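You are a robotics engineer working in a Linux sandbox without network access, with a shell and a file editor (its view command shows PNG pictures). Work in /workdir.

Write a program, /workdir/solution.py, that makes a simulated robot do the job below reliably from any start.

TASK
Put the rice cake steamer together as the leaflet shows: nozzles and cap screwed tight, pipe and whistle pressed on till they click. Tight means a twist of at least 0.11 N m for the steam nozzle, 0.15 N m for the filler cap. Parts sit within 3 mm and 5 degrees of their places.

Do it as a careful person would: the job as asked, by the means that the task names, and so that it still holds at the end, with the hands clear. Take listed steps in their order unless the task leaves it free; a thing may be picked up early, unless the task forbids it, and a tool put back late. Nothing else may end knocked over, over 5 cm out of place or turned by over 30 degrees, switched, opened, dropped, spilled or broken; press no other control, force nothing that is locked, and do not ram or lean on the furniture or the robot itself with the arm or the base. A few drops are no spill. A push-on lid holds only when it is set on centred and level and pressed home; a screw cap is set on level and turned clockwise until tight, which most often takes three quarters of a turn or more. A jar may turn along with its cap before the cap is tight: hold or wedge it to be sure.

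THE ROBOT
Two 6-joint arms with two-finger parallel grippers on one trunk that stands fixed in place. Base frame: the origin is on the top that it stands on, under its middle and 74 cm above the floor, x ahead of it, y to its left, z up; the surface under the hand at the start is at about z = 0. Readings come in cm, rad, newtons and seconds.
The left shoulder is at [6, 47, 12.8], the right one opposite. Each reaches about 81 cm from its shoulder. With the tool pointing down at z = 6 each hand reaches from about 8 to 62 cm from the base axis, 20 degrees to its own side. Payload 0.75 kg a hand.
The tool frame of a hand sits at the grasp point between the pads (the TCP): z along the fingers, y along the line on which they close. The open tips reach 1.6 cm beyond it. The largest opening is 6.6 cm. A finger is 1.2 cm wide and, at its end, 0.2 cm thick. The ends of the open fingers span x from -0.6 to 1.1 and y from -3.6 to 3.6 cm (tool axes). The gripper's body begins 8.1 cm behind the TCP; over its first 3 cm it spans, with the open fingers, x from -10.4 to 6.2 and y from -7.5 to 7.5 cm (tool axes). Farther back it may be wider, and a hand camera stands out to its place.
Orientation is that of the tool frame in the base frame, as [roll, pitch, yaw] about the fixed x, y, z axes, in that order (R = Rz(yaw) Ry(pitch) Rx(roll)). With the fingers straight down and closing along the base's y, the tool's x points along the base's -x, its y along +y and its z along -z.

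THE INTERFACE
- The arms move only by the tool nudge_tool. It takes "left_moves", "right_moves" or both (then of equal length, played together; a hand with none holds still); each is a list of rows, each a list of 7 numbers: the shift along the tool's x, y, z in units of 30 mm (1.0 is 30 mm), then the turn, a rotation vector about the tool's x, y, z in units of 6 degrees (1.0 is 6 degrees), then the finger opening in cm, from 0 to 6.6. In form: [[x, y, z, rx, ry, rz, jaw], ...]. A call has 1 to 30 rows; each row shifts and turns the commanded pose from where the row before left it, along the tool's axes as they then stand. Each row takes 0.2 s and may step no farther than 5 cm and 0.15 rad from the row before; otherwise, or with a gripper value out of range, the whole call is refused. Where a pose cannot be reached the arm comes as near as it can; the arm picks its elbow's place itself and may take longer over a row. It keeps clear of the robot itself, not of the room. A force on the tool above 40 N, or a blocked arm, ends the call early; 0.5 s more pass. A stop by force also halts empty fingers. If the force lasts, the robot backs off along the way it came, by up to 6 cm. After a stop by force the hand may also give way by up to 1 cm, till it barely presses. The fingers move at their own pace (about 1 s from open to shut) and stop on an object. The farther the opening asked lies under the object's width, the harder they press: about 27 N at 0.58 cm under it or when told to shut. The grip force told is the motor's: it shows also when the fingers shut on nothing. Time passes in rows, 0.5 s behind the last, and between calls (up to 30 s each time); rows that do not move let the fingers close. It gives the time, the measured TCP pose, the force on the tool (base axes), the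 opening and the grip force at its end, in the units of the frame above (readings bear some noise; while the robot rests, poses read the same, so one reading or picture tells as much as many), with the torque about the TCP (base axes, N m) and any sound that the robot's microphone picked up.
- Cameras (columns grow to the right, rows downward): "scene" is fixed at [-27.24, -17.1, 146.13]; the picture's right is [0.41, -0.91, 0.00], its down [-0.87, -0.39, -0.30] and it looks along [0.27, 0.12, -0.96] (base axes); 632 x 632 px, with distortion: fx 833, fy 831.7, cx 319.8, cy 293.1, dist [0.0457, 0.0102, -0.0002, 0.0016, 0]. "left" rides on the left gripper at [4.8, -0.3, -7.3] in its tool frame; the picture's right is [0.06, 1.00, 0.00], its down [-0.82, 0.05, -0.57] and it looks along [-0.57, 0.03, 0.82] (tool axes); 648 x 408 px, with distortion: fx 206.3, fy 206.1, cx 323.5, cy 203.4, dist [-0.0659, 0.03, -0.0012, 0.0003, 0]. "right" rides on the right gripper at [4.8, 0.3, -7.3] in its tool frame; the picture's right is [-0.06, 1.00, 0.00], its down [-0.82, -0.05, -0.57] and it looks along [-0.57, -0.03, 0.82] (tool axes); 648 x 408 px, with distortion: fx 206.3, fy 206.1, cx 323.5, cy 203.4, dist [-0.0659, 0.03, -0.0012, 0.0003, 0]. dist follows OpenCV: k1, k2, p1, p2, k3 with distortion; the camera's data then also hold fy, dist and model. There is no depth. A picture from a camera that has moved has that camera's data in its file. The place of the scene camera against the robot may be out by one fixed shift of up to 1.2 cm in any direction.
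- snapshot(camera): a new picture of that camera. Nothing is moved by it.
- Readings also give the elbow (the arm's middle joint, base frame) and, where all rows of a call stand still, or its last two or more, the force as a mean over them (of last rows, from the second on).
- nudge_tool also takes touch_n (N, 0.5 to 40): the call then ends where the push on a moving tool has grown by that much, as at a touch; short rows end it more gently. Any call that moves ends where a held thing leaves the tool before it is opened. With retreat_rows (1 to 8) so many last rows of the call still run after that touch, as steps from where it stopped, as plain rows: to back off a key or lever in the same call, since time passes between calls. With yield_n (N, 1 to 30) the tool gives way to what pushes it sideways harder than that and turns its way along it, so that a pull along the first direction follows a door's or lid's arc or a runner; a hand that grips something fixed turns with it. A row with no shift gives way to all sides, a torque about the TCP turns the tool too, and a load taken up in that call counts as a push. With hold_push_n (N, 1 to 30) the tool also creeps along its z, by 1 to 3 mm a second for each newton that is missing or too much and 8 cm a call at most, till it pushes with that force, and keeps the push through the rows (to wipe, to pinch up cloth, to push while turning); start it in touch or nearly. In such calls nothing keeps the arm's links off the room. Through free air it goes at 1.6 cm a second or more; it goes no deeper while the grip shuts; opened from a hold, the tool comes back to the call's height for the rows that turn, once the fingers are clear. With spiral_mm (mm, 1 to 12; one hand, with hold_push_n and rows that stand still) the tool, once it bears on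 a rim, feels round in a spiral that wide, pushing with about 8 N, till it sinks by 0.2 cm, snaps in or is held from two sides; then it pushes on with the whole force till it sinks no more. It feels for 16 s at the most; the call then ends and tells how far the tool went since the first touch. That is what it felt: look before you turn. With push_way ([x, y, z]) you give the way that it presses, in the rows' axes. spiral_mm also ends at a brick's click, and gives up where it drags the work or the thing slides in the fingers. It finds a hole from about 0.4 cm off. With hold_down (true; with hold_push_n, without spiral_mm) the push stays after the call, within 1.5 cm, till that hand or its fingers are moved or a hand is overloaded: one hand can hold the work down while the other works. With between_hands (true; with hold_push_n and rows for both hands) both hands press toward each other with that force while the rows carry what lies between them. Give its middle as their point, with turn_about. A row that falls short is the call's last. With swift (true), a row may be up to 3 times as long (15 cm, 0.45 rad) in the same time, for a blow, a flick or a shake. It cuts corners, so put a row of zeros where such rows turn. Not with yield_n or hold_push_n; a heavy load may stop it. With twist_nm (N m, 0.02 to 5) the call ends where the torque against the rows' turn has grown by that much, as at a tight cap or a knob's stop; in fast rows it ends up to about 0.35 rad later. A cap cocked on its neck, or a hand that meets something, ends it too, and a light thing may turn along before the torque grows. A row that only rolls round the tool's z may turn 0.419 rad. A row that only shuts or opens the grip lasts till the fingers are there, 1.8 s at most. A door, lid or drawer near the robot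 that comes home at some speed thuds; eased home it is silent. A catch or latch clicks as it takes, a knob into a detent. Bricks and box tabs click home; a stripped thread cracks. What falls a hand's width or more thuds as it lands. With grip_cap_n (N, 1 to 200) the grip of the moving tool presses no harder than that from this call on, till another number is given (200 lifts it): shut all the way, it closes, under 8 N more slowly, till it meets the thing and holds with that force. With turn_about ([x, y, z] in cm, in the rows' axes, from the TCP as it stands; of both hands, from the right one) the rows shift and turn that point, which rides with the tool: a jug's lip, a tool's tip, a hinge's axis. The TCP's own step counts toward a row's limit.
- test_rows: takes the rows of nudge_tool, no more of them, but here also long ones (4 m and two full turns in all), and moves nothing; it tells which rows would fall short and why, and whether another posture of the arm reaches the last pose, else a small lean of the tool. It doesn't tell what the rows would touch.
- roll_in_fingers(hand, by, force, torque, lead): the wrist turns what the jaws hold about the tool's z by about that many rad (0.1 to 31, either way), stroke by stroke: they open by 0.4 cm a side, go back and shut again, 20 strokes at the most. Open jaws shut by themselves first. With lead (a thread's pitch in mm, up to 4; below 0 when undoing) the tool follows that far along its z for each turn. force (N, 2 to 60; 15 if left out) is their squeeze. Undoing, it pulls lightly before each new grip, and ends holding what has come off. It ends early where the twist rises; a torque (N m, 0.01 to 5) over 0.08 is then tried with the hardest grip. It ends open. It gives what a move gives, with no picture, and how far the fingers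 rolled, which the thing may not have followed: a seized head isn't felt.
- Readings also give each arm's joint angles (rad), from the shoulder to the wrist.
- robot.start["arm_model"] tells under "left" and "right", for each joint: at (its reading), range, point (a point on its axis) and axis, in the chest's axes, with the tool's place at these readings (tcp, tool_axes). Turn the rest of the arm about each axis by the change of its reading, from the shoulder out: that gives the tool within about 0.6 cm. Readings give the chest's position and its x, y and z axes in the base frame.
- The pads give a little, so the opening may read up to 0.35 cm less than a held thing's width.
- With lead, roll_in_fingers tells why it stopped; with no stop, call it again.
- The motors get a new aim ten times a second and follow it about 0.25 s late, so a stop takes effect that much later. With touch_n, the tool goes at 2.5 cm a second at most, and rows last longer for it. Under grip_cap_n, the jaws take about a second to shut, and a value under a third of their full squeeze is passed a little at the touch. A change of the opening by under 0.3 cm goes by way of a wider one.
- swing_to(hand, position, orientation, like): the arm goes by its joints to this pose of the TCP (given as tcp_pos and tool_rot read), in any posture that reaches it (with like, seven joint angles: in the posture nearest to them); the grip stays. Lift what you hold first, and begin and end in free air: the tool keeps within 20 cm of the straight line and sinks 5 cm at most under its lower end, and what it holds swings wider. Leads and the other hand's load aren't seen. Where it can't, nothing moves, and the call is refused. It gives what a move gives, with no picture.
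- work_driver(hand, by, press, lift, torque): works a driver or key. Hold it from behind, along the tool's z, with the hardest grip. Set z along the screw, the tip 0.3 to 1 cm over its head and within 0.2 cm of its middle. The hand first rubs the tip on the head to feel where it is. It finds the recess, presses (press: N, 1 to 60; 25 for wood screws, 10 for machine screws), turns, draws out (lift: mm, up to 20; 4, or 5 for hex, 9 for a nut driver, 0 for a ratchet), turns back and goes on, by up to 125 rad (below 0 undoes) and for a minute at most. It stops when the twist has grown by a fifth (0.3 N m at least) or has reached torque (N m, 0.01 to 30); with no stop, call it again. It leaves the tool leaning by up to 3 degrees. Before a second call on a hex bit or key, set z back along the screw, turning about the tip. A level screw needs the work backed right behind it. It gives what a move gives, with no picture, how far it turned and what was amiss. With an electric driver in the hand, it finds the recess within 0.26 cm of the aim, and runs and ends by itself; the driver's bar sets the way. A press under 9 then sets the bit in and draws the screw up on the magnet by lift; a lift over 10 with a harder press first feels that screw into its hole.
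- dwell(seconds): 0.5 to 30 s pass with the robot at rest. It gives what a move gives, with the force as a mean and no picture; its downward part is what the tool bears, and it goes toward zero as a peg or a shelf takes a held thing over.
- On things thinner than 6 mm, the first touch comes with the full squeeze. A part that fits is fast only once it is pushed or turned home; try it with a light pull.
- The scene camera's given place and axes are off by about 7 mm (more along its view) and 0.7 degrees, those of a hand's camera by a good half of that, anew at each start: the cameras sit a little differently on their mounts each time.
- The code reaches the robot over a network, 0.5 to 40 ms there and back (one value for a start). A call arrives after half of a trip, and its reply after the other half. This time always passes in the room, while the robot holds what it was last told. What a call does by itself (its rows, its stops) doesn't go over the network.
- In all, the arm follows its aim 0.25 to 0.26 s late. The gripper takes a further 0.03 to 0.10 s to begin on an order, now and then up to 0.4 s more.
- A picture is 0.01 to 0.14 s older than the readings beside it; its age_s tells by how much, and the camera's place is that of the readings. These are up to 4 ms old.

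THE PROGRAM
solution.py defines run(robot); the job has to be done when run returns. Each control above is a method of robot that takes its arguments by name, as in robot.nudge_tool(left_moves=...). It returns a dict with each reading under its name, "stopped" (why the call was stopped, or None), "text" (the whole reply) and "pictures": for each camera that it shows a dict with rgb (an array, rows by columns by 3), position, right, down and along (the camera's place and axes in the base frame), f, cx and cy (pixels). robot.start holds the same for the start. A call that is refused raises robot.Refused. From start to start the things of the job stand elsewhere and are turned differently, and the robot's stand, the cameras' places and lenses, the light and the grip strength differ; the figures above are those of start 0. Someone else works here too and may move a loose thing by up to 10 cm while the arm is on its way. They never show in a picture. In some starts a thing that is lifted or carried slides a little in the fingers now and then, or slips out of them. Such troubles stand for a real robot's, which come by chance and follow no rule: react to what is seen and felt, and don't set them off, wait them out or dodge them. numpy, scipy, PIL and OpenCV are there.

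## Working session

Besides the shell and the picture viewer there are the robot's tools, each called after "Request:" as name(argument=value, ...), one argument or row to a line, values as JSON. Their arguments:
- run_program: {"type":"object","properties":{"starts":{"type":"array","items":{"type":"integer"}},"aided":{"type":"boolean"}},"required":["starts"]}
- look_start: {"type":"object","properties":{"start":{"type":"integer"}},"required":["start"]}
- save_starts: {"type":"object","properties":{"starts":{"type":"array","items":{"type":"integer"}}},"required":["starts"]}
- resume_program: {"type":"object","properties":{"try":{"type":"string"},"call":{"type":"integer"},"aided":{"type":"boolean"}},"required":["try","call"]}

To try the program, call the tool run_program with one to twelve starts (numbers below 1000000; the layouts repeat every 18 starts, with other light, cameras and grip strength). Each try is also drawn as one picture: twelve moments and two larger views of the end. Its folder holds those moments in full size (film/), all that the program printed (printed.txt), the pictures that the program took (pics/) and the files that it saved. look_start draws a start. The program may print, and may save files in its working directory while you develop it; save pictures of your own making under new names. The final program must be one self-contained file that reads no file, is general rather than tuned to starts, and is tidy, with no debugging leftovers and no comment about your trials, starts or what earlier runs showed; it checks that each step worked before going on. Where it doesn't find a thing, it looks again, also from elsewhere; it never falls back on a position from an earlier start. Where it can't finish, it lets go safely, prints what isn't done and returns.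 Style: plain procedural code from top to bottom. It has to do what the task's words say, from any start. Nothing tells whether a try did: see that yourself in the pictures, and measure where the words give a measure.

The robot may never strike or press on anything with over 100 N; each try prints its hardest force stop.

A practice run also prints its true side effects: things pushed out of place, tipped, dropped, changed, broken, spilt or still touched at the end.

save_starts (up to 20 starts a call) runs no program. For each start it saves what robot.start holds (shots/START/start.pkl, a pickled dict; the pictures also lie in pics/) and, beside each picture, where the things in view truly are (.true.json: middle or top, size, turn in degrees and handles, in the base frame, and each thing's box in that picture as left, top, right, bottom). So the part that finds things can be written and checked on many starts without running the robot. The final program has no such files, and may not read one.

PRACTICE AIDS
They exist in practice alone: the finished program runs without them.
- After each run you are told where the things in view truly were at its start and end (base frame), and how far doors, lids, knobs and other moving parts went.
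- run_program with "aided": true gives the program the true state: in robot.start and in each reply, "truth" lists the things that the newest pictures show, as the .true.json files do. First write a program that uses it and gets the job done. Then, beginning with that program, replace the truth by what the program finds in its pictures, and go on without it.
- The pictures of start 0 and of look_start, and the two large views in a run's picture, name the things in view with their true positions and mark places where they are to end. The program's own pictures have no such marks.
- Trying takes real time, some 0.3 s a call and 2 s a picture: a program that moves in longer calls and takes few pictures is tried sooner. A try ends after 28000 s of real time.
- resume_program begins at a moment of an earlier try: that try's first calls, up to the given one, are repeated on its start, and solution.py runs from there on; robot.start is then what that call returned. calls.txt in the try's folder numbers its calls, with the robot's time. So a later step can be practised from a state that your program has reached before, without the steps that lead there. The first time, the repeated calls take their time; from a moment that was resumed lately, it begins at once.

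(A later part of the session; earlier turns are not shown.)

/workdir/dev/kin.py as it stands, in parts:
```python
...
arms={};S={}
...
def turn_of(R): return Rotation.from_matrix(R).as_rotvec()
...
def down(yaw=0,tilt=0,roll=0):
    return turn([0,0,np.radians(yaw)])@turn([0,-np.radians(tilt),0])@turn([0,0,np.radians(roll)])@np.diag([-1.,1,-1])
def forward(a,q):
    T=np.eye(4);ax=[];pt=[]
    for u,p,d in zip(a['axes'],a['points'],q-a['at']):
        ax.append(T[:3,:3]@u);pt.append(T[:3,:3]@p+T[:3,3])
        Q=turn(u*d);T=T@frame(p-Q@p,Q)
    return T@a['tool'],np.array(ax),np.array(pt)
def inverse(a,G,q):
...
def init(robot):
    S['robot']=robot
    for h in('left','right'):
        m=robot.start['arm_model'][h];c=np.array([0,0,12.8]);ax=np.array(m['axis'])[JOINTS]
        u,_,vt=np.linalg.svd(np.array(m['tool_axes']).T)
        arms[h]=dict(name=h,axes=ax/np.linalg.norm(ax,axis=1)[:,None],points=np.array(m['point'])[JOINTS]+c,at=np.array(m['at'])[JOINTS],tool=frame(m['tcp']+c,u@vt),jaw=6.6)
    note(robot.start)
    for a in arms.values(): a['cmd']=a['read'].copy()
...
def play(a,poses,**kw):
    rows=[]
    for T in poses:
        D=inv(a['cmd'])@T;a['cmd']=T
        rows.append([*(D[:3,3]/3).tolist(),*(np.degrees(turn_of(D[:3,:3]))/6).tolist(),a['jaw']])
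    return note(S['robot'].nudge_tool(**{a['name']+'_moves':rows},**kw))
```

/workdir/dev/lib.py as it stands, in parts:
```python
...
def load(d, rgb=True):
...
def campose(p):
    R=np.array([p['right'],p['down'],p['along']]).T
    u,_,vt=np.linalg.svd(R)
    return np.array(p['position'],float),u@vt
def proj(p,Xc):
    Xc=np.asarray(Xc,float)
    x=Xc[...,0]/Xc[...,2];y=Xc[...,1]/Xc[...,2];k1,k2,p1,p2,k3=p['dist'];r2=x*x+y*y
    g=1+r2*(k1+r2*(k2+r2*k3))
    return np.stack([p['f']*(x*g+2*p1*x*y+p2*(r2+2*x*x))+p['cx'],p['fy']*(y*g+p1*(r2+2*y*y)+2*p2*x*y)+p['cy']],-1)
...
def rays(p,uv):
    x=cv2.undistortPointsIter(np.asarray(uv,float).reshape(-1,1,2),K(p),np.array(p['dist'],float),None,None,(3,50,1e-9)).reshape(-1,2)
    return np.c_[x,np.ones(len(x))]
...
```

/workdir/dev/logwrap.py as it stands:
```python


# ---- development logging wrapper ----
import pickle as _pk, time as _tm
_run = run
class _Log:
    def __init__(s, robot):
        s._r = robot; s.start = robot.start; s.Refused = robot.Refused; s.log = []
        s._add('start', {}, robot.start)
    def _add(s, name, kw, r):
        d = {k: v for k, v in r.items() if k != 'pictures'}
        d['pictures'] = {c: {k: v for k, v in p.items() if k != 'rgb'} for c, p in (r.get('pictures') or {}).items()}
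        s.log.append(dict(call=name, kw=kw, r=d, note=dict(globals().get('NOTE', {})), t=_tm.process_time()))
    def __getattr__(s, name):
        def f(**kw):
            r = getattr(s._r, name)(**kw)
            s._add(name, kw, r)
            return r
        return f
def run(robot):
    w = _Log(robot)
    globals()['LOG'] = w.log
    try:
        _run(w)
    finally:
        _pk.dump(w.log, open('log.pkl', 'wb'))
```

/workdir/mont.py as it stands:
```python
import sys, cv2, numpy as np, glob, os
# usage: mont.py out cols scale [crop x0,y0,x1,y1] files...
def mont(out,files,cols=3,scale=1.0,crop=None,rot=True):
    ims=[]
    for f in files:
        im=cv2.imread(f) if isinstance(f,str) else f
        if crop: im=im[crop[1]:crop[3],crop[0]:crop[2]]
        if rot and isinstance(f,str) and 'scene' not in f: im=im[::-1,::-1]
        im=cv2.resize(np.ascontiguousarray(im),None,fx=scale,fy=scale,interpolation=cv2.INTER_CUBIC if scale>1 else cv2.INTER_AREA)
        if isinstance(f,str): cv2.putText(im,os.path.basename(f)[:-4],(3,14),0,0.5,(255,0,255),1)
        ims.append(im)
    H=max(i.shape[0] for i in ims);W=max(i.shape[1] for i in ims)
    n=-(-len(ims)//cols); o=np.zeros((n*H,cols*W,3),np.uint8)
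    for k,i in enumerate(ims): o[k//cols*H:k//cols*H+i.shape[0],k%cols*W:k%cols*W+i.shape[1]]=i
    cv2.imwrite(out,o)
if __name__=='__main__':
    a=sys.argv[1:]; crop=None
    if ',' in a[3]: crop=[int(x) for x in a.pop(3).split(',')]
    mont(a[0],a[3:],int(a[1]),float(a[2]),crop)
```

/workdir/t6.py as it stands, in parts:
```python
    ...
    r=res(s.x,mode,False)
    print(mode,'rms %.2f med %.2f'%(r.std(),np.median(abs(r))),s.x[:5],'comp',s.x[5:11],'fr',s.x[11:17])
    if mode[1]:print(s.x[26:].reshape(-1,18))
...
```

View /workdir/v/a.png

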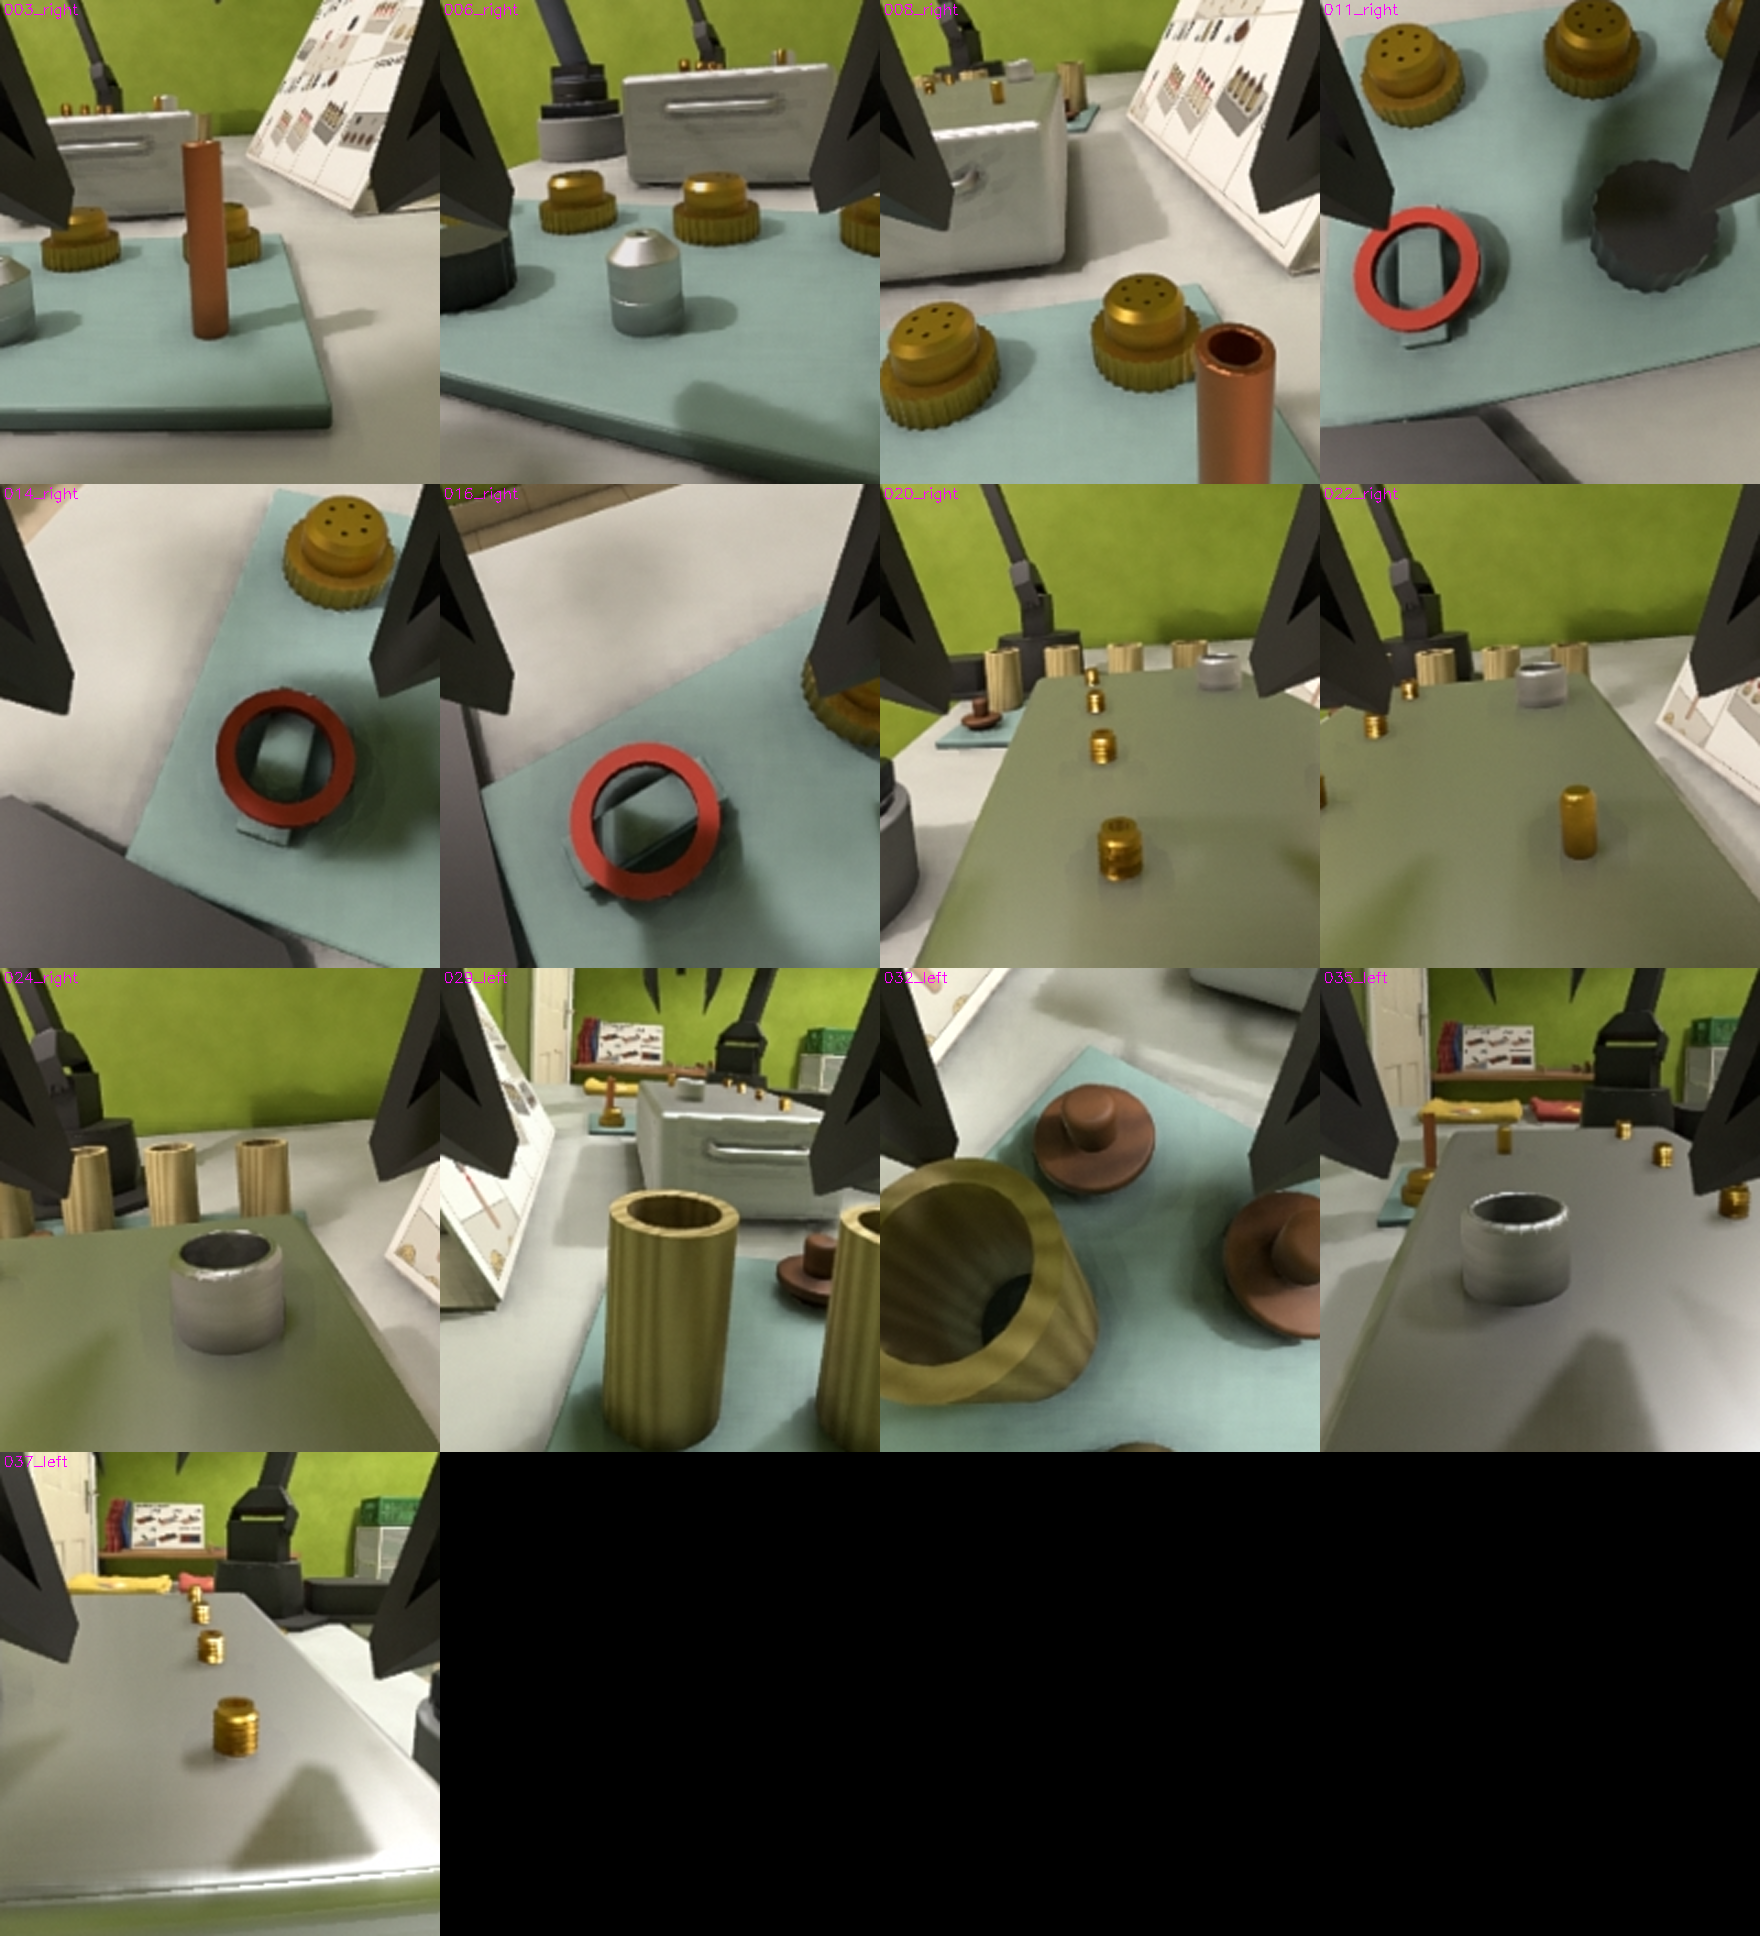

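```bash
cd /workdir; cat > t8.py <<'E'
from dev.lib import *
log,sh=load('005_start0')
T=json.load(open('shots/0/pics/000_scene.true.json'))['things']
ims=[]
for s in sh[3:9]+sh[12:14]:
    p=s['pic'];t,R=campose(p);im=p['rgb'][:,:,::-1].copy()
    for x in T[1:]:
        Xc=(np.array(x['centre'])-t)@R
        if Xc[2]>1 and abs(Xc[:2]/Xc[2]).max()<1.6: cv2.circle(im,tuple(proj(p,Xc).astype(int).tolist()),4,(255,0,255),-1)
    ims.append(im[::-1,::-1])
mont('v/a.png',ims,4,0.7)
for e in log:
    if e['call']=='nudge_tool': h=list(e['kw'])[0][:-6];print(h,e['r'][h+'_tcp_pos'],e['r'][h+'_contact_force'],e['r']['clock'])
E
python3 t8.py
```

```text
right [28.14, -40.15, 19.86] [5.2, 1.3, 3.4] 2.2
right [27.26, -41.15, 7.28] [1.2, 0.9, 2.7] 4.3
right [21.4, -38.17, 6.26] [5.8, -1.6, -3.9] 5.5
right [28.65, -28.32, 10.17] [-2.4, -1.1, -2.5] 7.3
right [20.05, -28.37, 15.73] [-2.6, -2.0, -3.6] 8.9
right [12.2, -32.11, 8.06] [2.7, 5.4, 1.0] 10.5
right [6.2, -32.05, 6.95] [0.7, 6.4, 1.6] 11.9
right [6.12, -30.56, 6.87] [1.4, -5.8, 0.6] 13.6
right [14.88, -25.29, 17.31] [0.0, 0.5, -3.2] 16.2
right [14.98, -11.96, 13.81] [1.5, 0.7, 3.0] 17.9
right [21.81, -8.42, 13.36] [-3.5, -3.6, 0.9] 19.3
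right [21.84, 4.47, 13.53] [-2.9, -6.1, -0.2] 21.1
right [20.04, -24.61, 19.73] [3.5, 6.0, 1.8] 24.3
left [28.16, 40.1, 20.03] [4.4, -0.8, 2.8] 26.5
left [27.11, 36.19, 12.23] [1.6, -1.0, 1.8] 28.6
left [21.09, 24.4, 7.9] [-3.0, 4.6, -1.5] 30.8
left [21.99, 24.13, 18.95] [0.8, -1.9, -4.6] 32.4
left [22.12, 7.27, 13.49] [-0.1, 2.3, 2.5] 34.6
left [15.33, 9.05, 12.49] [3.4, -6.3, -2.7] 35.8
```

View /workdir/v/a.png

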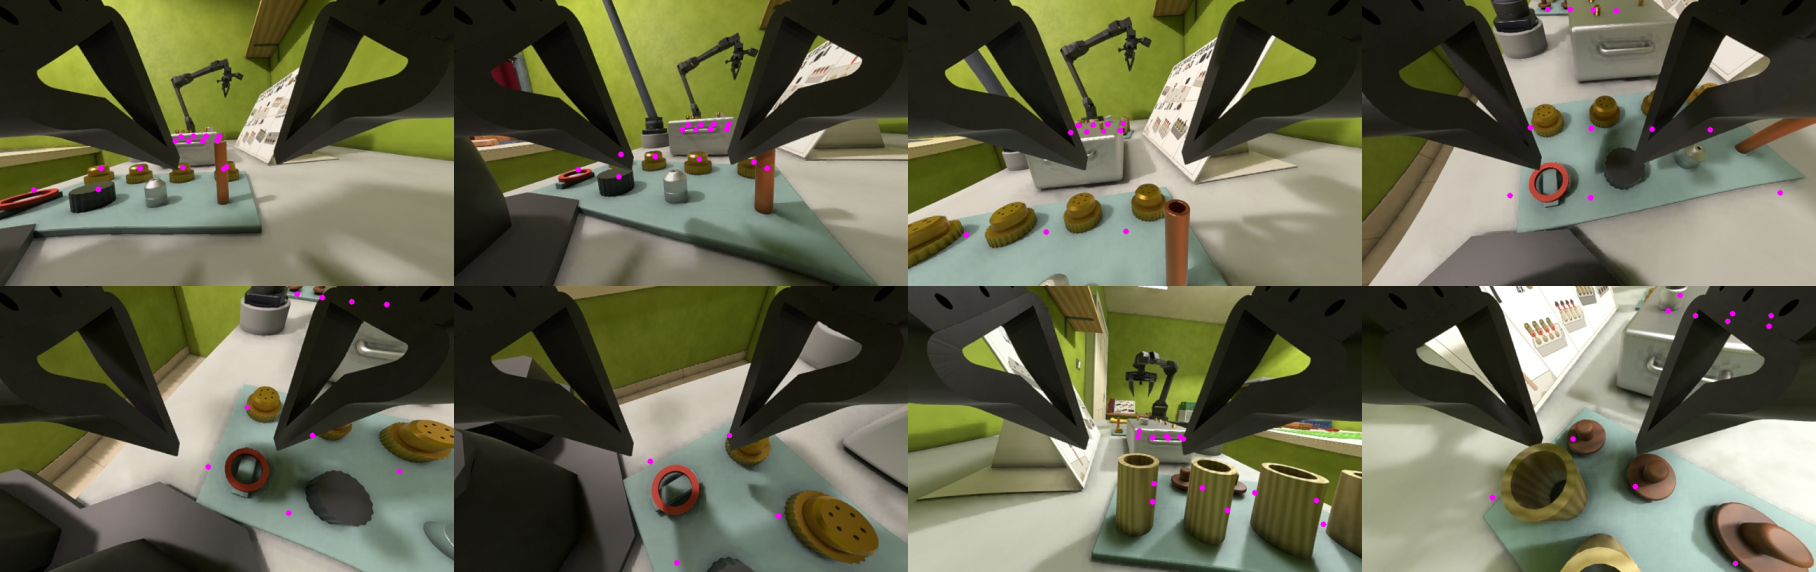

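```bash
cd /workdir
cat > dev/vis.py <<'E'
import numpy as np, cv2
from scipy.spatial.transform import Rotation
inv=np.linalg.inv
def turn(v): return cv2.Rodrigues(np.asarray(v,float))[0]
def frame(p,R=np.eye(3)):
    T=np.eye(4);T[:3,:3]=R;T[:3,3]=p;return T
def apply(T,X): return np.asarray(X)@T[:3,:3].T+T[:3,3]
def pixels(view,Xc):
    z=np.maximum(Xc[...,2],0.5)
    x=np.clip(Xc[...,0]/z,-3,3);y=np.clip(Xc[...,1]/z,-3,3);k1,k2,p1,p2,k3=view['dist'];r2=x*x+y*y
    g=1+r2*(k1+r2*(k2+r2*k3))
    return np.stack([view['f']*(x*g+2*p1*x*y+p2*(r2+2*x*x))+view['cx'],view['fy']*(y*g+p1*(r2+2*y*y)+2*p2*x*y)+view['cy']],-1)
def sample(im,uv,how=cv2.INTER_LINEAR):
    flat=uv.reshape(-1,2).astype(np.float32);n=len(flat)
    flat=np.resize(flat,(-(-n//256),256,2))
    out=cv2.remap(im,flat,None,how,borderMode=cv2.BORDER_REPLICATE)
    return out.reshape(-1,*im.shape[2:])[:n].reshape(*uv.shape[:-1],*im.shape[2:])
def outline(shape,eye):
    wall=np.array(shape['wall'],float);bore=shape.get('bore',0);top=wall[-1,1]
    P=[];Tn=[];crease=[]
    rims=[(r,z,k in shape['rims']) for k,(r,z) in enumerate(wall)]+([(bore,top,True)] if bore else [])
    for r,z,c in rims:
        a=np.linspace(0,2*np.pi,int(14+24*r),endpoint=False)
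        P.append(np.c_[r*np.cos(a),r*np.sin(a),z+0*a]);Tn.append(np.c_[-np.sin(a),np.cos(a),0*a]);crease.append(np.full(len(a),c))
    rho=np.hypot(*eye[:2])+1e-6;a0=np.arctan2(eye[1],eye[0])
    for (r0,z0),(r1,z1) in zip(wall,wall[1:]):
        if z1-z0<0.25: continue
        c=(r0+(r1-r0)/(z1-z0)*(eye[2]-z0))/rho
        if abs(c)<1:
            n=int(1+4*(z1-z0));s=(np.arange(n)[:,None]+.5)/n
            for a in (a0+np.arccos(c),a0-np.arccos(c)):
                A,B=(np.array([r*np.cos(a),r*np.sin(a),z]) for r,z in((r0,z0),(r1,z1)))
                P.append(A+s*(B-A));Tn.append(np.tile((B-A)/np.linalg.norm(B-A),(n,1)));crease.append(np.zeros(n,bool))
    P,Tn,crease=np.vstack(P),np.vstack(Tn),np.concatenate(crease)
    d=P-eye;d/=np.linalg.norm(d,axis=1)[:,None]
    t=np.geomspace(.06,7,22);X=P[:,None]+np.r_[-t,t][:,None]*d[:,None]
    r=np.hypot(X[...,0],X[...,1]);z=X[...,2]
    solid=(z>0.005)&(z<top-.005)&(r<np.interp(z,wall[:,1],wall[:,0])-.005)&(r>bore+.005 if bore else True)
    edge=~solid[:,22:].any(1)
    keep=~solid[:,:22].any(1)&(edge|crease)
    return P[keep],Tn[keep],edge[keep]
def prepare(view):
    f=view['rgb'].astype(np.float32)
    R,G,B=f[...,0],f[...,1],f[...,2]
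    view['feat']=np.dstack([(R+G+B)/3*0.6,(R-G)*1.2,(R+G)/2-B])
    return view
def contour(view,shape,T):
    C=inv(view['pose'])@T
    P,Tn,edge=outline(shape,inv(C)[:3,3])
    uv=pixels(view,apply(C,P));t=pixels(view,apply(C,P+.02*Tn))-uv
    t/=np.linalg.norm(t,axis=1)[:,None]+1e-9
    H,W=view['rgb'].shape[:2]
    ok=(uv>2).all(1)&(uv<[W-3,H-3]).all(1)
    return P[ok],uv[ok],t[ok][:,::-1]*[1,-1],edge[ok]
def edges(view,uv,n,reach):
    s=np.arange(-reach-1,reach+1.01,.25)
    t=n[:,::-1]*[1,-1]
    prof=sum(sample(view['feat'],uv[:,None]+s[:,None]*n[:,None]+k*t[:,None],cv2.INTER_CUBIC) for k in(-.8,0,.8))/3
    g=np.linalg.norm(prof[:,6:]-prof[:,:-6],axis=2);s=s[3:-3]
    peak=(g[:,1:-1]>=g[:,2:])&(g[:,1:-1]>g[:,:-2])
    sc=peak*np.sqrt(g[:,1:-1])*np.exp(-.5*(s[1:-1]/reach)**2)
    k=sc.argmax(1)+1;i=np.arange(len(k))
    a,b,c=g[i,k-1],g[i,k],g[i,k+1]
    return s[k]+.125*(a-c)/np.minimum(a-2*b+c,-1e-6)*(sc.max(1)>0),b*(sc.max(1)>0)
E
cat > t9.py <<'E'
from dev.lib import *
from dev.vis import *
from scipy.optimize import least_squares
log,sh=load('005_start0');log2,sh2=load('002_start0') if os.path.exists('runs/002_start0/log.pkl') else (0,0)
V={os.path.basename(s['pic']['file'])[:3]:prepare(dict(s['pic'],pose=frame(*campose(s['pic'])))) for s in sh[3:]}
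def zoom2px(tile,x,y):  # montage pixel -> picture pixel
    x=x%440;y=y%484
    return np.array([424-(x+.5)/2.2+.5,269-(y+.5)/2.2+.5])
def study(name,mk,p0,views):
    # views: (id, montage xy of centre, distance)
    p=np.array(p0,float);Ts=[]
    for k,xy,d in views:
        v=V[k];r=rays(v,zoom2px(k,*xy))[0];c=apply(v['pose'],r/np.linalg.norm(r)*d)
        Ts.append(frame(c-[0,0,mk(p)['wall'][-1][1]/2]))
    for reach in (6,4,3,3,2,2,1.5,1.5,1.5):
        M=[]
        for (k,_,_),T in zip(views,Ts):
            P,uv,n,e=contour(V[k],mk(p),T);s,g=edges(V[k],uv,n,reach)
            # sensitivity to the profile: move each point with its wall parameters
            w0=np.array(mk(p)['wall']+[(mk(p).get('bore',0),mk(p)['wall'][-1][1])]);rz=np.c_[np.hypot(P[:,0],P[:,1]),P[:,2]]
            W=np.zeros((len(P),len(w0)))
            for i,x in enumerate(rz):
                dd=np.linalg.norm(w0-x,axis=1)
                if dd.min()<1e-6: W[i,dd.argmin()]=1
                else:
                    j=max(j for j in range(len(w0)-2) if w0[j,1]<=x[1]);f=(x[1]-w0[j,1])/(w0[j+1,1]-w0[j,1]);W[i,j]=1-f;W[i,j+1]=f
            M.append((P[:,:2]/rz[:,:1],W,uv+s[:,None]*n,n,g/(g+10)))
        def res(x):
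            q=x[:len(p)];w=np.array(mk(q)['wall']+[(mk(q).get('bore',0),mk(q)['wall'][-1][1])]);o=[(q-p0)*(1 if reach<4 else 300)]
            for i,((k,_,_),T,(u,W,tg,n,g)) in enumerate(zip(views,Ts,M)):
                y=x[len(p)+5*i:][:5];rz=W@w;P=np.c_[u*rz[:,:1],rz[:,1]]
                o+=[((pixels(V[k],apply(inv(V[k]['pose'])@T@frame(y[:3],turn([y[3],y[4],0])),P))-tg)*n).sum(1)*g,y[3:]*20]
            return np.concatenate(o)
        s=least_squares(res,np.r_[p,np.zeros(5*len(views))],loss='cauchy',f_scale=reach/4)
        p=s.x[:len(p)];Ts=[T@frame(y[:3],turn([y[3],y[4],0])) for T,y in zip(Ts,s.x[len(p):].reshape(-1,5))]
    print(name,p,'med %.2f'%np.median(abs(s.fun)),'z',[round(T[2,3],1) for T in Ts])
    for (k,_,_),T in list(zip(views,Ts))[:2]:
        P,uv,n,e=contour(V[k],mk(p),T);c=uv.mean(0).astype(int);h=int(np.ptp(uv,axis=0).max()/2+8);z=150/h
        im=cv2.resize(cv2.getRectSubPix(V[k]['rgb'][:,:,::-1].copy(),(2*h+1,2*h+1),tuple(c.astype(float))),(300,300),interpolation=cv2.INTER_CUBIC)
        for x,ee in zip(uv,e): cv2.circle(im,tuple(((x-c)*300/(2*h+1)+149.5).round().astype(int).tolist()),1,(255,0,255) if ee else (255,255,0),-1)
        ims.append(im[::-1,::-1])
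ims=[]
study('nozzle',lambda p:dict(wall=[(p[5],0),(p[0],p[1]),(p[2],p[1]+.001),(p[2],p[3]),(p[4],2.6)],rims=[1,4]),[1.97,1.1,1.42,2.25,1.1,1.97],[('008',(1147,333),16),('006',(716,208),21),('014',(340,552),16),('008',(940,365),16),('011',(1412,75),18)])
study('whistle',lambda p:dict(wall=[(1.1,0),(1.1,p[0]),(p[1],p[2])],rims=[1]),[2,.45,2.8],[('006',(645,283),13)])
study('cap',lambda p:dict(wall=[(1.87,0),(1.87,p[0])],rims=[1]),[2],[('011',(1655,226),13.5)])
study('ring',lambda p:dict(wall=[(1.9,0),(1.9,.5)],bore=p[0],rims=[1]),[1.37],[('014',(286,758),13),('016',(644,820),12),('011',(1417,269),14)])
study('pipe',lambda p:dict(wall=[(p[1],0),(p[1],6.5)],bore=p[0],rims=[1]),[.43,.65],[('003',(206,240),15)])
study('mould',lambda p:dict(wall=[(p[1],0),(p[1],7)],bore=p[0],rims=[1]),[1.5,2.05],[('029',(670,1320),14)])
study('lid',lambda p:dict(wall=[(1.4,0),(1.4,p[0]-.001),(2.1,p[0]),(2.1,p[1]),(p[2],p[3]),(p[2],p[4]),(p[5],3.1)],rims=[3]),[.8,1.2,.8,1.5,2.9,.6],[('032',(1094,1140),16),('029',(820,1268),21)])
study('neck',lambda p:dict(wall=[(1.3,0),(1.3,p[0]),(p[1],p[2])],bore=p[3],rims=[]),[1.5,1.2,1.7,1.05],[('024',(228,1291),10.5),('035',(1516,1247),11)])
study('stud',lambda p:dict(wall=[(.5,0),(.5,p[0]),(p[1],p[2])],rims=[]),[.85,.38,1.1],[('037',(236,1726),10.3),('020',(1120,849),10.5)])
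study('spigot',lambda p:dict(wall=[(.4,0),(.4,p[0]),(p[1],p[2])],rims=[]),[1.4,.3,1.55],[('022',(1578,822),10.5)])
mont('v/a.png',ims,5,1)
E
python3 t9.py
```

```text
nozzle [1.99 0.49 1.37 2.4  1.26 1.67] med 0.15 z [np.float64(1.3), np.float64(0.6), np.float64(1.7), np.float64(1.0), np.float64(1.5)]
whistle [2.11 0.52 2.7 ] med 0.09 z [np.float64(0.6)]
cap [2.01] med 0.14 z [np.float64(1.4)]
ring [1.36] med 0.11 z [np.float64(1.6), np.float64(1.7), np.float64(1.6)]
pipe [0.5  0.63] med 0.17 z [np.float64(0.5)]
mould [1.74 2.1 ] med 0.20 z [np.float64(2.2)]
lid [1.59 1.59 0.87 1.5  2.94 0.87] med 0.11 z [np.float64(0.4), np.float64(2.3)]
neck [1.54 1.06 1.8  1.05] med 0.12 z [np.float64(8.7), np.float64(9.4)]
stud [0.8  0.4  1.03] med 0.06 z [np.float64(9.2), np.float64(8.4)]
spigot [1.3  0.3  1.49] med 0.07 z [np.float64(8.2)]
```

View /workdir/v/a.png

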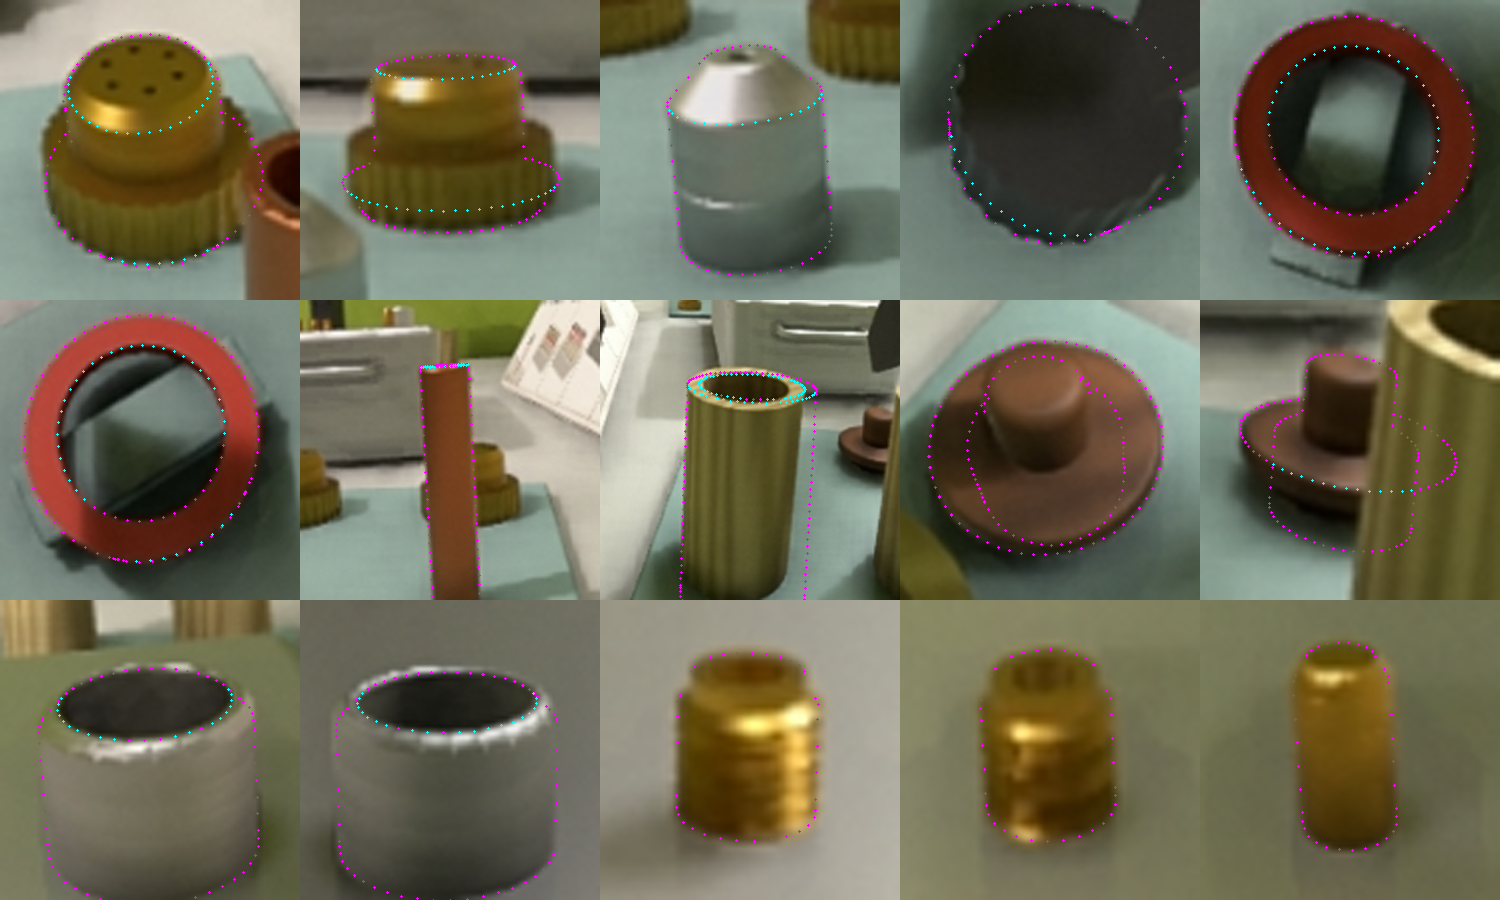

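```bash
cd /workdir; cat > dev/e4.py <<'E'
BAND=np.radians([.15,.85,.4,.2,.25,.25])
def line(a,T,**kw):
    A=a['cmd'];v=turn_of(A[:3,:3].T@T[:3,:3]);d=T[:3,3]-A[:3,3];n=int(max(1,np.ceil(np.linalg.norm(d)/2.5),np.ceil(np.linalg.norm(v)/.14)))
    P=[frame(A[:3,3]+d*k/n,A[:3,:3]@turn(v*k/n)) for k in range(1,n+1)]
    for k in range(0,n,30): r=play(a,P[k:k+30],**kw)
    return r
def settle(a,T,out,mode):
    goal=inverse(a,T,a['q']);reach=np.hypot(*(T[:2,3]-a['points'][0][:2]))
    band=BAND*[1,.6+reach/75,1,1,1,1]
    centre=inverse(a,a['cmd'],a['q'])-a['q']-a['dir']*band
    for k in range(7):
        e=goal-a['q']
        if mode:
            _,ax,pt=forward(a,a['q']);A=np.c_[np.cross(ax,T[:3,3]-pt)*[1,1,.4],ax*3].T
            err=A@e;best=None
            for m in range(64):
                use=np.array([m>>j&1 for j in range(6)],bool);x=np.zeros(6)
                if use.any(): x[use]=np.linalg.lstsq(A[:,use],err,rcond=None)[0]
                c=((err-A@x)**2).sum()+((A*use*np.radians([.04,.15,.1,.08,.08,.1]))**2).sum()
                if best is None or c<best[0]: best=(c,x)
            e=best[1]
        d=np.sign(e)*(abs(e)>np.radians(.03));g=a['q']+e
        push=forward(a,g+centre+d*band)[0]
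        play(a,[push,push,forward(a,g+centre)[0]])
        centre+=.5*(g-a['q'])*(d!=0)
        print('(%4.1f %4.1f %3.1f)'%(10*np.hypot(*(a['read']-T)[:2,3]),10*(a['read']-T)[2,3],np.degrees(np.linalg.norm(turn_of(a['read'][:3,:3]@T[:3,:3].T)))),end=' ',file=out)
    print(mode,int(reach),file=out)
def run(robot):
    init(robot);out=open('out.txt','w')
    rng=np.random.default_rng(1)
    for h,s in (('right',1),('left',-1)):
        a=arms[h];T=a['cmd'].copy();T[2,3]=30;line(a,T);line(a,frame([28,-s*35,28],down(s*30)))
    for h,s in (('right',1),('left',-1)):
        a=arms[h]
        V=[([24,-29,22],0,0),([14,-29,22],0,0),([15,-24,18],90,0),([26,-25,13],50,0),([20,-30,13],60,25),([12,-28,13],90,0),([5,-28,13],120,0),([6,-24,13],160,15),([16,-18,20],180,25),([19,-8,18],90,0),([15,0,17],80,0),([20,4,16],60,0),([14,-6,20],10,0),([20,-5,17],130,10),([14,-2,17],90,30)]
        for k,(p,y,t) in enumerate(V):
            T=frame(np.array(p)*[1,s,1],down(s*y,t));q=a['q'].copy();line(a,T)
            if k in(3,5,6,9,10,11):
                a['dir']=np.sign(a['q']-q);settle(a,T,out,k%2)
            robot.snapshot(camera=h)
        line(a,frame([22,-s*30,24],down(s*60)))
E
cat dev/kin.py dev/e4.py dev/logwrap.py > solution.py
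```

```text
(no output)
```

Request:
run_program(
  starts=[0,7,10],
  aided=true,
)

```text
start 0: the program ran to its end; ended at 165 s after 150 calls; force stops 0; side effects: none; picture: runs/006_start0/film.png
truly, at the start (base frame, cm): boiler middle [18.2, -1.2, 5.1], turned -88.0 degrees; bamboo mould middle [25.2, 30.8, 4.3], turned 83.0 degrees; mould lid middle [24.2, 22.9, 2.4], turned 83.0 degrees; bamboo mould middle [17.9, 31.7, 4.3], turned 83.0 degrees; mould lid middle [16.9, 23.8, 2.4], turned 83.0 degrees; bamboo mould middle [10.5, 32.6, 4.3], turned 83.0 degrees; mould lid middle [9.5, 24.7, 2.4], turned 83.0 degrees; bamboo mould middle [3.2, 33.5, 4.3], turned 83.0 degrees; mould lid middle [2.2, 25.6, 2.4], turned 83.0 degrees; sealing ring middle [4.8, -33.0, 1.9], turned 86.0 degrees; steam nozzle middle [27.5, -26.6, 2.1], turned 86.0 degrees; steam nozzle middle [20.2, -26.1, 2.1], turned 86.0 degrees; steam nozzle middle [12.8, -25.6, 2.1], turned 86.0 degrees; steam nozzle middle [5.4, -25.0, 2.1], turned 86.0 degrees; filler cap middle [12.2, -33.5, 1.8], turned 86.0 degrees; whistle pipe middle [27.0, -34.6, 4.1], turned 86.0 degrees
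truly, at the end (base frame, cm): boiler middle [18.2, -1.2, 5.1], turned -88.0 degrees; bamboo mould middle [25.2, 30.8, 4.3], turned 83.0 degrees; mould lid middle [24.2, 22.9, 2.4], turned 83.0 degrees; bamboo mould middle [17.9, 31.7, 4.3], turned 83.0 degrees; mould lid middle [16.9, 23.8, 2.4], turned 83.0 degrees; bamboo mould middle [10.5, 32.6, 4.3], turned 83.0 degrees; mould lid middle [9.5, 24.7, 2.4], turned 83.0 degrees; bamboo mould middle [3.2, 33.5, 4.3], turned 83.0 degrees; mould lid middle [2.2, 25.6, 2.4], turned 83.0 degrees; sealing ring middle [4.8, -33.0, 1.9], turned 86.0 degrees; steam nozzle middle [27.5, -26.6, 2.1], turned 86.0 degrees; steam nozzle middle [20.2, -26.1, 2.1], turned 86.0 degrees; steam nozzle middle [12.8, -25.6, 2.1], turned 86.0 degrees; steam nozzle middle [5.4, -25.0, 2.1], turned 86.0 degrees; filler cap middle [12.2, -33.5, 1.8], turned 86.0 degrees; whistle pipe middle [27.0, -34.6, 4.1], turned 86.0 degrees

start 7: the program ran to its end; ended at 164 s after 150 calls; force stops 0; side effects: none; picture: runs/006_start7/film.png
truly, at the start (base frame, cm): boiler middle [14.7, 3.6, 5.1], turned -87.0 degrees; bamboo mould middle [28.2, 34.3, 4.3], turned 89.0 degrees; mould lid middle [28.1, 26.3, 2.4], turned 89.0 degrees; bamboo mould middle [20.8, 34.4, 4.3], turned 89.0 degrees; mould lid middle [20.7, 26.4, 2.4], turned 89.0 degrees; bamboo mould middle [13.4, 34.6, 4.3], turned 89.0 degrees; mould lid middle [13.3, 26.6, 2.4], turned 89.0 degrees; bamboo mould middle [6.5, 34.0, 4.3], turned 81.0 degrees; mould lid middle [5.9, 26.7, 2.4], turned 89.0 degrees; sealing ring middle [6.2, -28.5, 1.9], turned 93.0 degrees; steam nozzle middle [27.9, -19.2, 2.1], turned 93.0 degrees; steam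 nozzle middle [20.5, -19.6, 2.1], turned 93.0 degrees; steam nozzle middle [13.2, -20.1, 2.1], turned 93.0 degrees; steam nozzle middle [5.8, -20.5, 2.1], turned 93.0 degrees; filler cap middle [13.6, -28.0, 1.8], turned 93.0 degrees; whistle pipe middle [28.4, -27.2, 4.1], turned 93.0 degrees
truly, at the end (base frame, cm): boiler middle [14.7, 3.6, 5.1], turned -87.0 degrees; bamboo mould middle [28.2, 34.3, 4.3], turned 89.0 degrees; mould lid middle [28.1, 26.3, 2.4], turned 89.0 degrees; bamboo mould middle [20.8, 34.4, 4.3], turned 89.0 degrees; mould lid middle [20.7, 26.4, 2.4], turned 89.0 degrees; bamboo mould middle [13.4, 34.6, 4.3], turned 89.0 degrees; mould lid middle [13.3, 26.6, 2.4], turned 89.0 degrees; bamboo mould middle [6.5, 34.0, 4.3], turned 81.0 degrees; mould lid middle [5.9, 26.7, 2.4], turned 89.0 degrees; sealing ring middle [6.2, -28.5, 1.9], turned 93.0 degrees; steam nozzle middle [27.9, -19.2, 2.1], turned 93.0 degrees; steam nozzle middle [20.5, -19.6, 2.1], turned 93.0 degrees; steam nozzle middle [13.2, -20.1, 2.1], turned 93.0 degrees; steam nozzle middle [5.8, -20.5, 2.1], turned 93.0 degrees; filler cap middle [13.6, -28.0, 1.8], turned 93.0 degrees; whistle pipe middle [28.4, -27.2, 4.1], turned 93.0 degrees

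start 10: the program ran to its end; ended at 162 s after 150 calls; force stops 0; side effects: none; picture: runs/006_start10/film.png
truly, at the start (base frame, cm): boiler middle [16.8, 2.5, 5.1], turned -89.0 degrees; bamboo mould middle [28.3, 35.7, 4.3], turned 89.0 degrees; mould lid middle [28.2, 27.7, 2.4], turned 89.0 degrees; bamboo mould middle [20.9, 35.8, 4.3], turned 89.0 degrees; mould lid middle [20.8, 27.8, 2.4], turned 89.0 degrees; bamboo mould middle [13.5, 35.9, 4.3], turned 89.0 degrees; mould lid middle [13.4, 27.9, 2.4], turned 89.0 degrees; bamboo mould middle [8.5, 32.4, 4.3], turned 84.0 degrees; mould lid middle [6.0, 28.0, 2.4], turned 89.0 degrees; sealing ring middle [5.8, -29.9, 1.9], turned 92.0 degrees; steam nozzle middle [27.6, -20.9, 2.1], turned 92.0 degrees; steam nozzle middle [20.2, -21.2, 2.1], turned 92.0 degrees; steam nozzle middle [12.8, -21.5, 2.1], turned 92.0 degrees; steam nozzle middle [5.4, -21.9, 2.1], turned 92.0 degrees; filler cap middle [13.2, -29.5, 1.8], turned 92.0 degrees; whistle pipe middle [27.9, -28.9, 4.1], turned 92.0 degrees
truly, at the end (base frame, cm): boiler middle [16.8, 2.5, 5.1], turned -89.0 degrees; bamboo mould middle [28.3, 35.7, 4.3], turned 89.0 degrees; mould lid middle [28.2, 27.7, 2.4], turned 89.0 degrees; bamboo mould middle [20.9, 35.8, 4.3], turned 89.0 degrees; mould lid middle [20.8, 27.8, 2.4], turned 89.0 degrees; bamboo mould middle [13.5, 35.9, 4.3], turned 89.0 degrees; mould lid middle [13.4, 27.9, 2.4], turned 89.0 degrees; bamboo mould middle [8.5, 32.4, 4.3], turned 84.0 degrees; mould lid middle [6.0, 28.0, 2.4], turned 89.0 degrees; sealing ring middle [5.8, -29.9, 1.9], turned 92.0 degrees; steam nozzle middle [27.6, -20.9, 2.1], turned 92.0 degrees; steam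 nozzle middle [20.2, -21.2, 2.1], turned 92.0 degrees; steam nozzle middle [12.8, -21.5, 2.1], turned 92.0 degrees; steam nozzle middle [5.4, -21.9, 2.1], turned 92.0 degrees; filler cap middle [13.2, -29.5, 1.8], turned 92.0 degrees; whistle pipe middle [27.9, -28.9, 4.1], turned 92.0 degrees
```

```bash
cd /workdir; ls -d runs/* | tail -3; cat runs/006_start{0,7}/out.txt
```

```text
runs/006_start0
runs/006_start10
runs/006_start7
( 1.3  0.2 0.8) ( 1.2  1.4 0.6) ( 0.5 -0.6 1.2) ( 0.8 -0.2 1.1) ( 2.9  1.0 0.3) ( 0.9  1.3 0.8) ( 0.4  1.0 0.7) 1 29
( 0.6 -0.4 0.9) ( 0.5 -0.4 0.4) ( 0.2 -0.5 0.5) ( 0.4 -0.5 0.5) ( 0.3 -0.4 0.5) ( 0.3 -0.3 0.6) ( 0.3 -0.3 0.6) 1 19
( 1.4 -0.4 0.4) ( 0.1  0.2 0.1) ( 0.2  0.3 0.2) ( 0.6  0.5 0.4) ( 0.8  0.2 0.1) ( 0.4  0.4 0.2) ( 0.3 -0.6 0.1) 0 19
( 0.2  0.3 0.2) ( 2.3  0.6 0.8) ( 2.3  0.7 0.7) ( 1.4  1.5 0.5) ( 0.7  0.7 0.1) ( 0.8  0.7 0.3) ( 1.0  1.0 0.2) 1 41
( 1.4  0.4 0.5) ( 1.4  0.1 0.1) ( 0.8 -1.7 0.3) ( 0.9 -0.1 0.2) ( 1.1 -1.2 0.2) ( 0.6  0.8 0.1) ( 0.7  1.1 0.3) 0 47
( 2.0  1.8 0.9) ( 0.4 -0.6 0.5) ( 0.2 -0.2 0.5) ( 0.3 -0.3 0.5) ( 0.9 -0.2 0.4) ( 0.8  0.8 0.3) ( 1.3 -0.6 0.3) 1 52
( 0.6 -0.2 0.7) ( 0.8 -0.2 0.6) ( 0.4 -0.2 0.5) ( 0.2 -0.1 0.5) ( 0.3  0.0 0.5) ( 0.5 -0.1 0.5) ( 0.5 -0.1 0.5) 1 29
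( 1.6  0.2 1.0) ( 0.8  0.2 0.7) ( 0.8  0.4 0.3) ( 0.3 -0.1 0.3) ( 0.1  0.0 0.3) ( 0.1  0.1 0.3) ( 0.1  0.2 0.3) 1 19
( 0.6  0.4 0.2) ( 0.8 -1.0 0.3) ( 1.0  0.4 0.4) ( 1.1  0.5 0.2) ( 0.7  0.6 0.1) ( 0.3 -0.3 0.2) ( 0.8  0.0 0.3) 0 19
( 2.5  1.2 0.6) ( 1.3 -0.4 0.5) ( 0.5  0.0 0.3) ( 0.4  0.1 0.1) ( 0.4  0.7 0.3) ( 0.2  0.8 0.2) ( 0.3  1.0 0.2) 1 41
( 1.3 -1.3 0.3) ( 1.1 -1.1 0.4) ( 0.6 -2.0 0.4) ( 0.3  0.1 0.2) ( 0.9 -0.2 0.1) ( 0.4 -0.2 0.3) ( 0.9  0.3 0.2) 0 47
( 0.4 -2.5 0.7) ( 0.9 -0.1 0.5) ( 0.7  0.2 0.5) ( 0.5  2.7 0.5) ( 0.5  2.7 0.4) ( 0.9  2.3 0.2) ( 0.5  0.7 0.4) 1 52
( 0.7 -0.5 1.1) ( 0.7 -0.1 0.9) ( 0.4 -0.1 1.0) ( 0.4  0.1 1.0) ( 0.4  0.3 1.0) ( 0.4  0.4 1.0) ( 0.7  0.6 0.9) 1 29
( 1.2 -0.2 1.1) ( 0.6 -0.1 0.7) ( 1.0  0.2 0.9) ( 0.8  0.4 0.7) ( 0.7  0.5 0.6) ( 0.6  0.7 0.6) ( 0.5  0.9 0.6) 1 19
( 2.6 -1.5 0.5) ( 1.1 -1.1 0.1) ( 1.4 -1.0 0.3) ( 0.2 -0.6 0.4) ( 0.7 -0.6 0.2) ( 0.1  1.4 0.5) ( 0.1  0.8 0.2) 0 19
( 1.9 -0.7 0.1) ( 1.2 -0.8 0.4) ( 1.3 -1.0 0.0) ( 0.8 -0.5 0.0) ( 0.6 -0.3 0.0) ( 0.5  0.0 0.1) ( 1.4  0.0 0.6) 1 41
( 0.9  0.5 0.5) ( 0.8 -0.9 0.1) ( 0.3 -0.8 0.3) ( 1.3 -0.1 0.4) ( 0.9  1.7 0.1) ( 0.8 -0.2 0.3) ( 0.6 -0.2 0.0) 0 47
( 1.9  1.3 0.7) ( 0.5  1.1 0.2) ( 1.3  0.6 0.5) ( 0.9  0.5 0.4) ( 0.6  0.5 0.4) ( 0.5  0.4 0.4) ( 0.5  0.9 0.2) 1 52
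( 0.9  0.3 0.3) ( 0.7  0.2 0.6) ( 0.6  0.3 0.5) ( 0.4  0.5 0.5) ( 0.3  0.7 0.5) ( 0.4  0.9 0.4) ( 0.6  1.0 0.4) 1 29
( 2.0 -0.6 0.8) ( 1.1 -0.8 0.7) ( 0.1  0.1 0.7) ( 0.5  0.0 0.9) ( 0.3 -0.1 0.8) ( 0.6 -0.3 0.7) ( 0.4 -0.2 0.7) 1 19
( 1.4 -0.1 0.4) ( 0.4  1.0 0.3) ( 0.5 -0.2 0.1) ( 0.2 -0.4 0.4) ( 0.1 -0.2 0.3) ( 0.2  0.6 0.4) ( 1.1 -0.5 0.4) 0 19
( 0.9  0.7 0.3) ( 0.4  0.7 0.3) ( 0.7  1.1 0.3) ( 1.4  1.4 0.2) ( 1.6  1.5 0.3) ( 0.9  0.7 0.2) ( 0.5  1.0 0.2) 1 41
( 0.7 -0.1 0.3) ( 1.5 -1.4 0.3) ( 0.2 -1.5 0.4) ( 0.6 -1.3 0.2) ( 0.5 -0.2 0.3) ( 1.0 -0.1 0.4) ( 0.2 -0.2 0.1) 0 47
( 1.3 -0.7 0.7) ( 1.0 -0.8 0.6) ( 0.5 -1.2 0.5) ( 0.8  0.3 0.3) ( 0.6  0.4 0.4) ( 0.3  0.4 0.5) ( 0.3  0.4 0.5) 1 52
```

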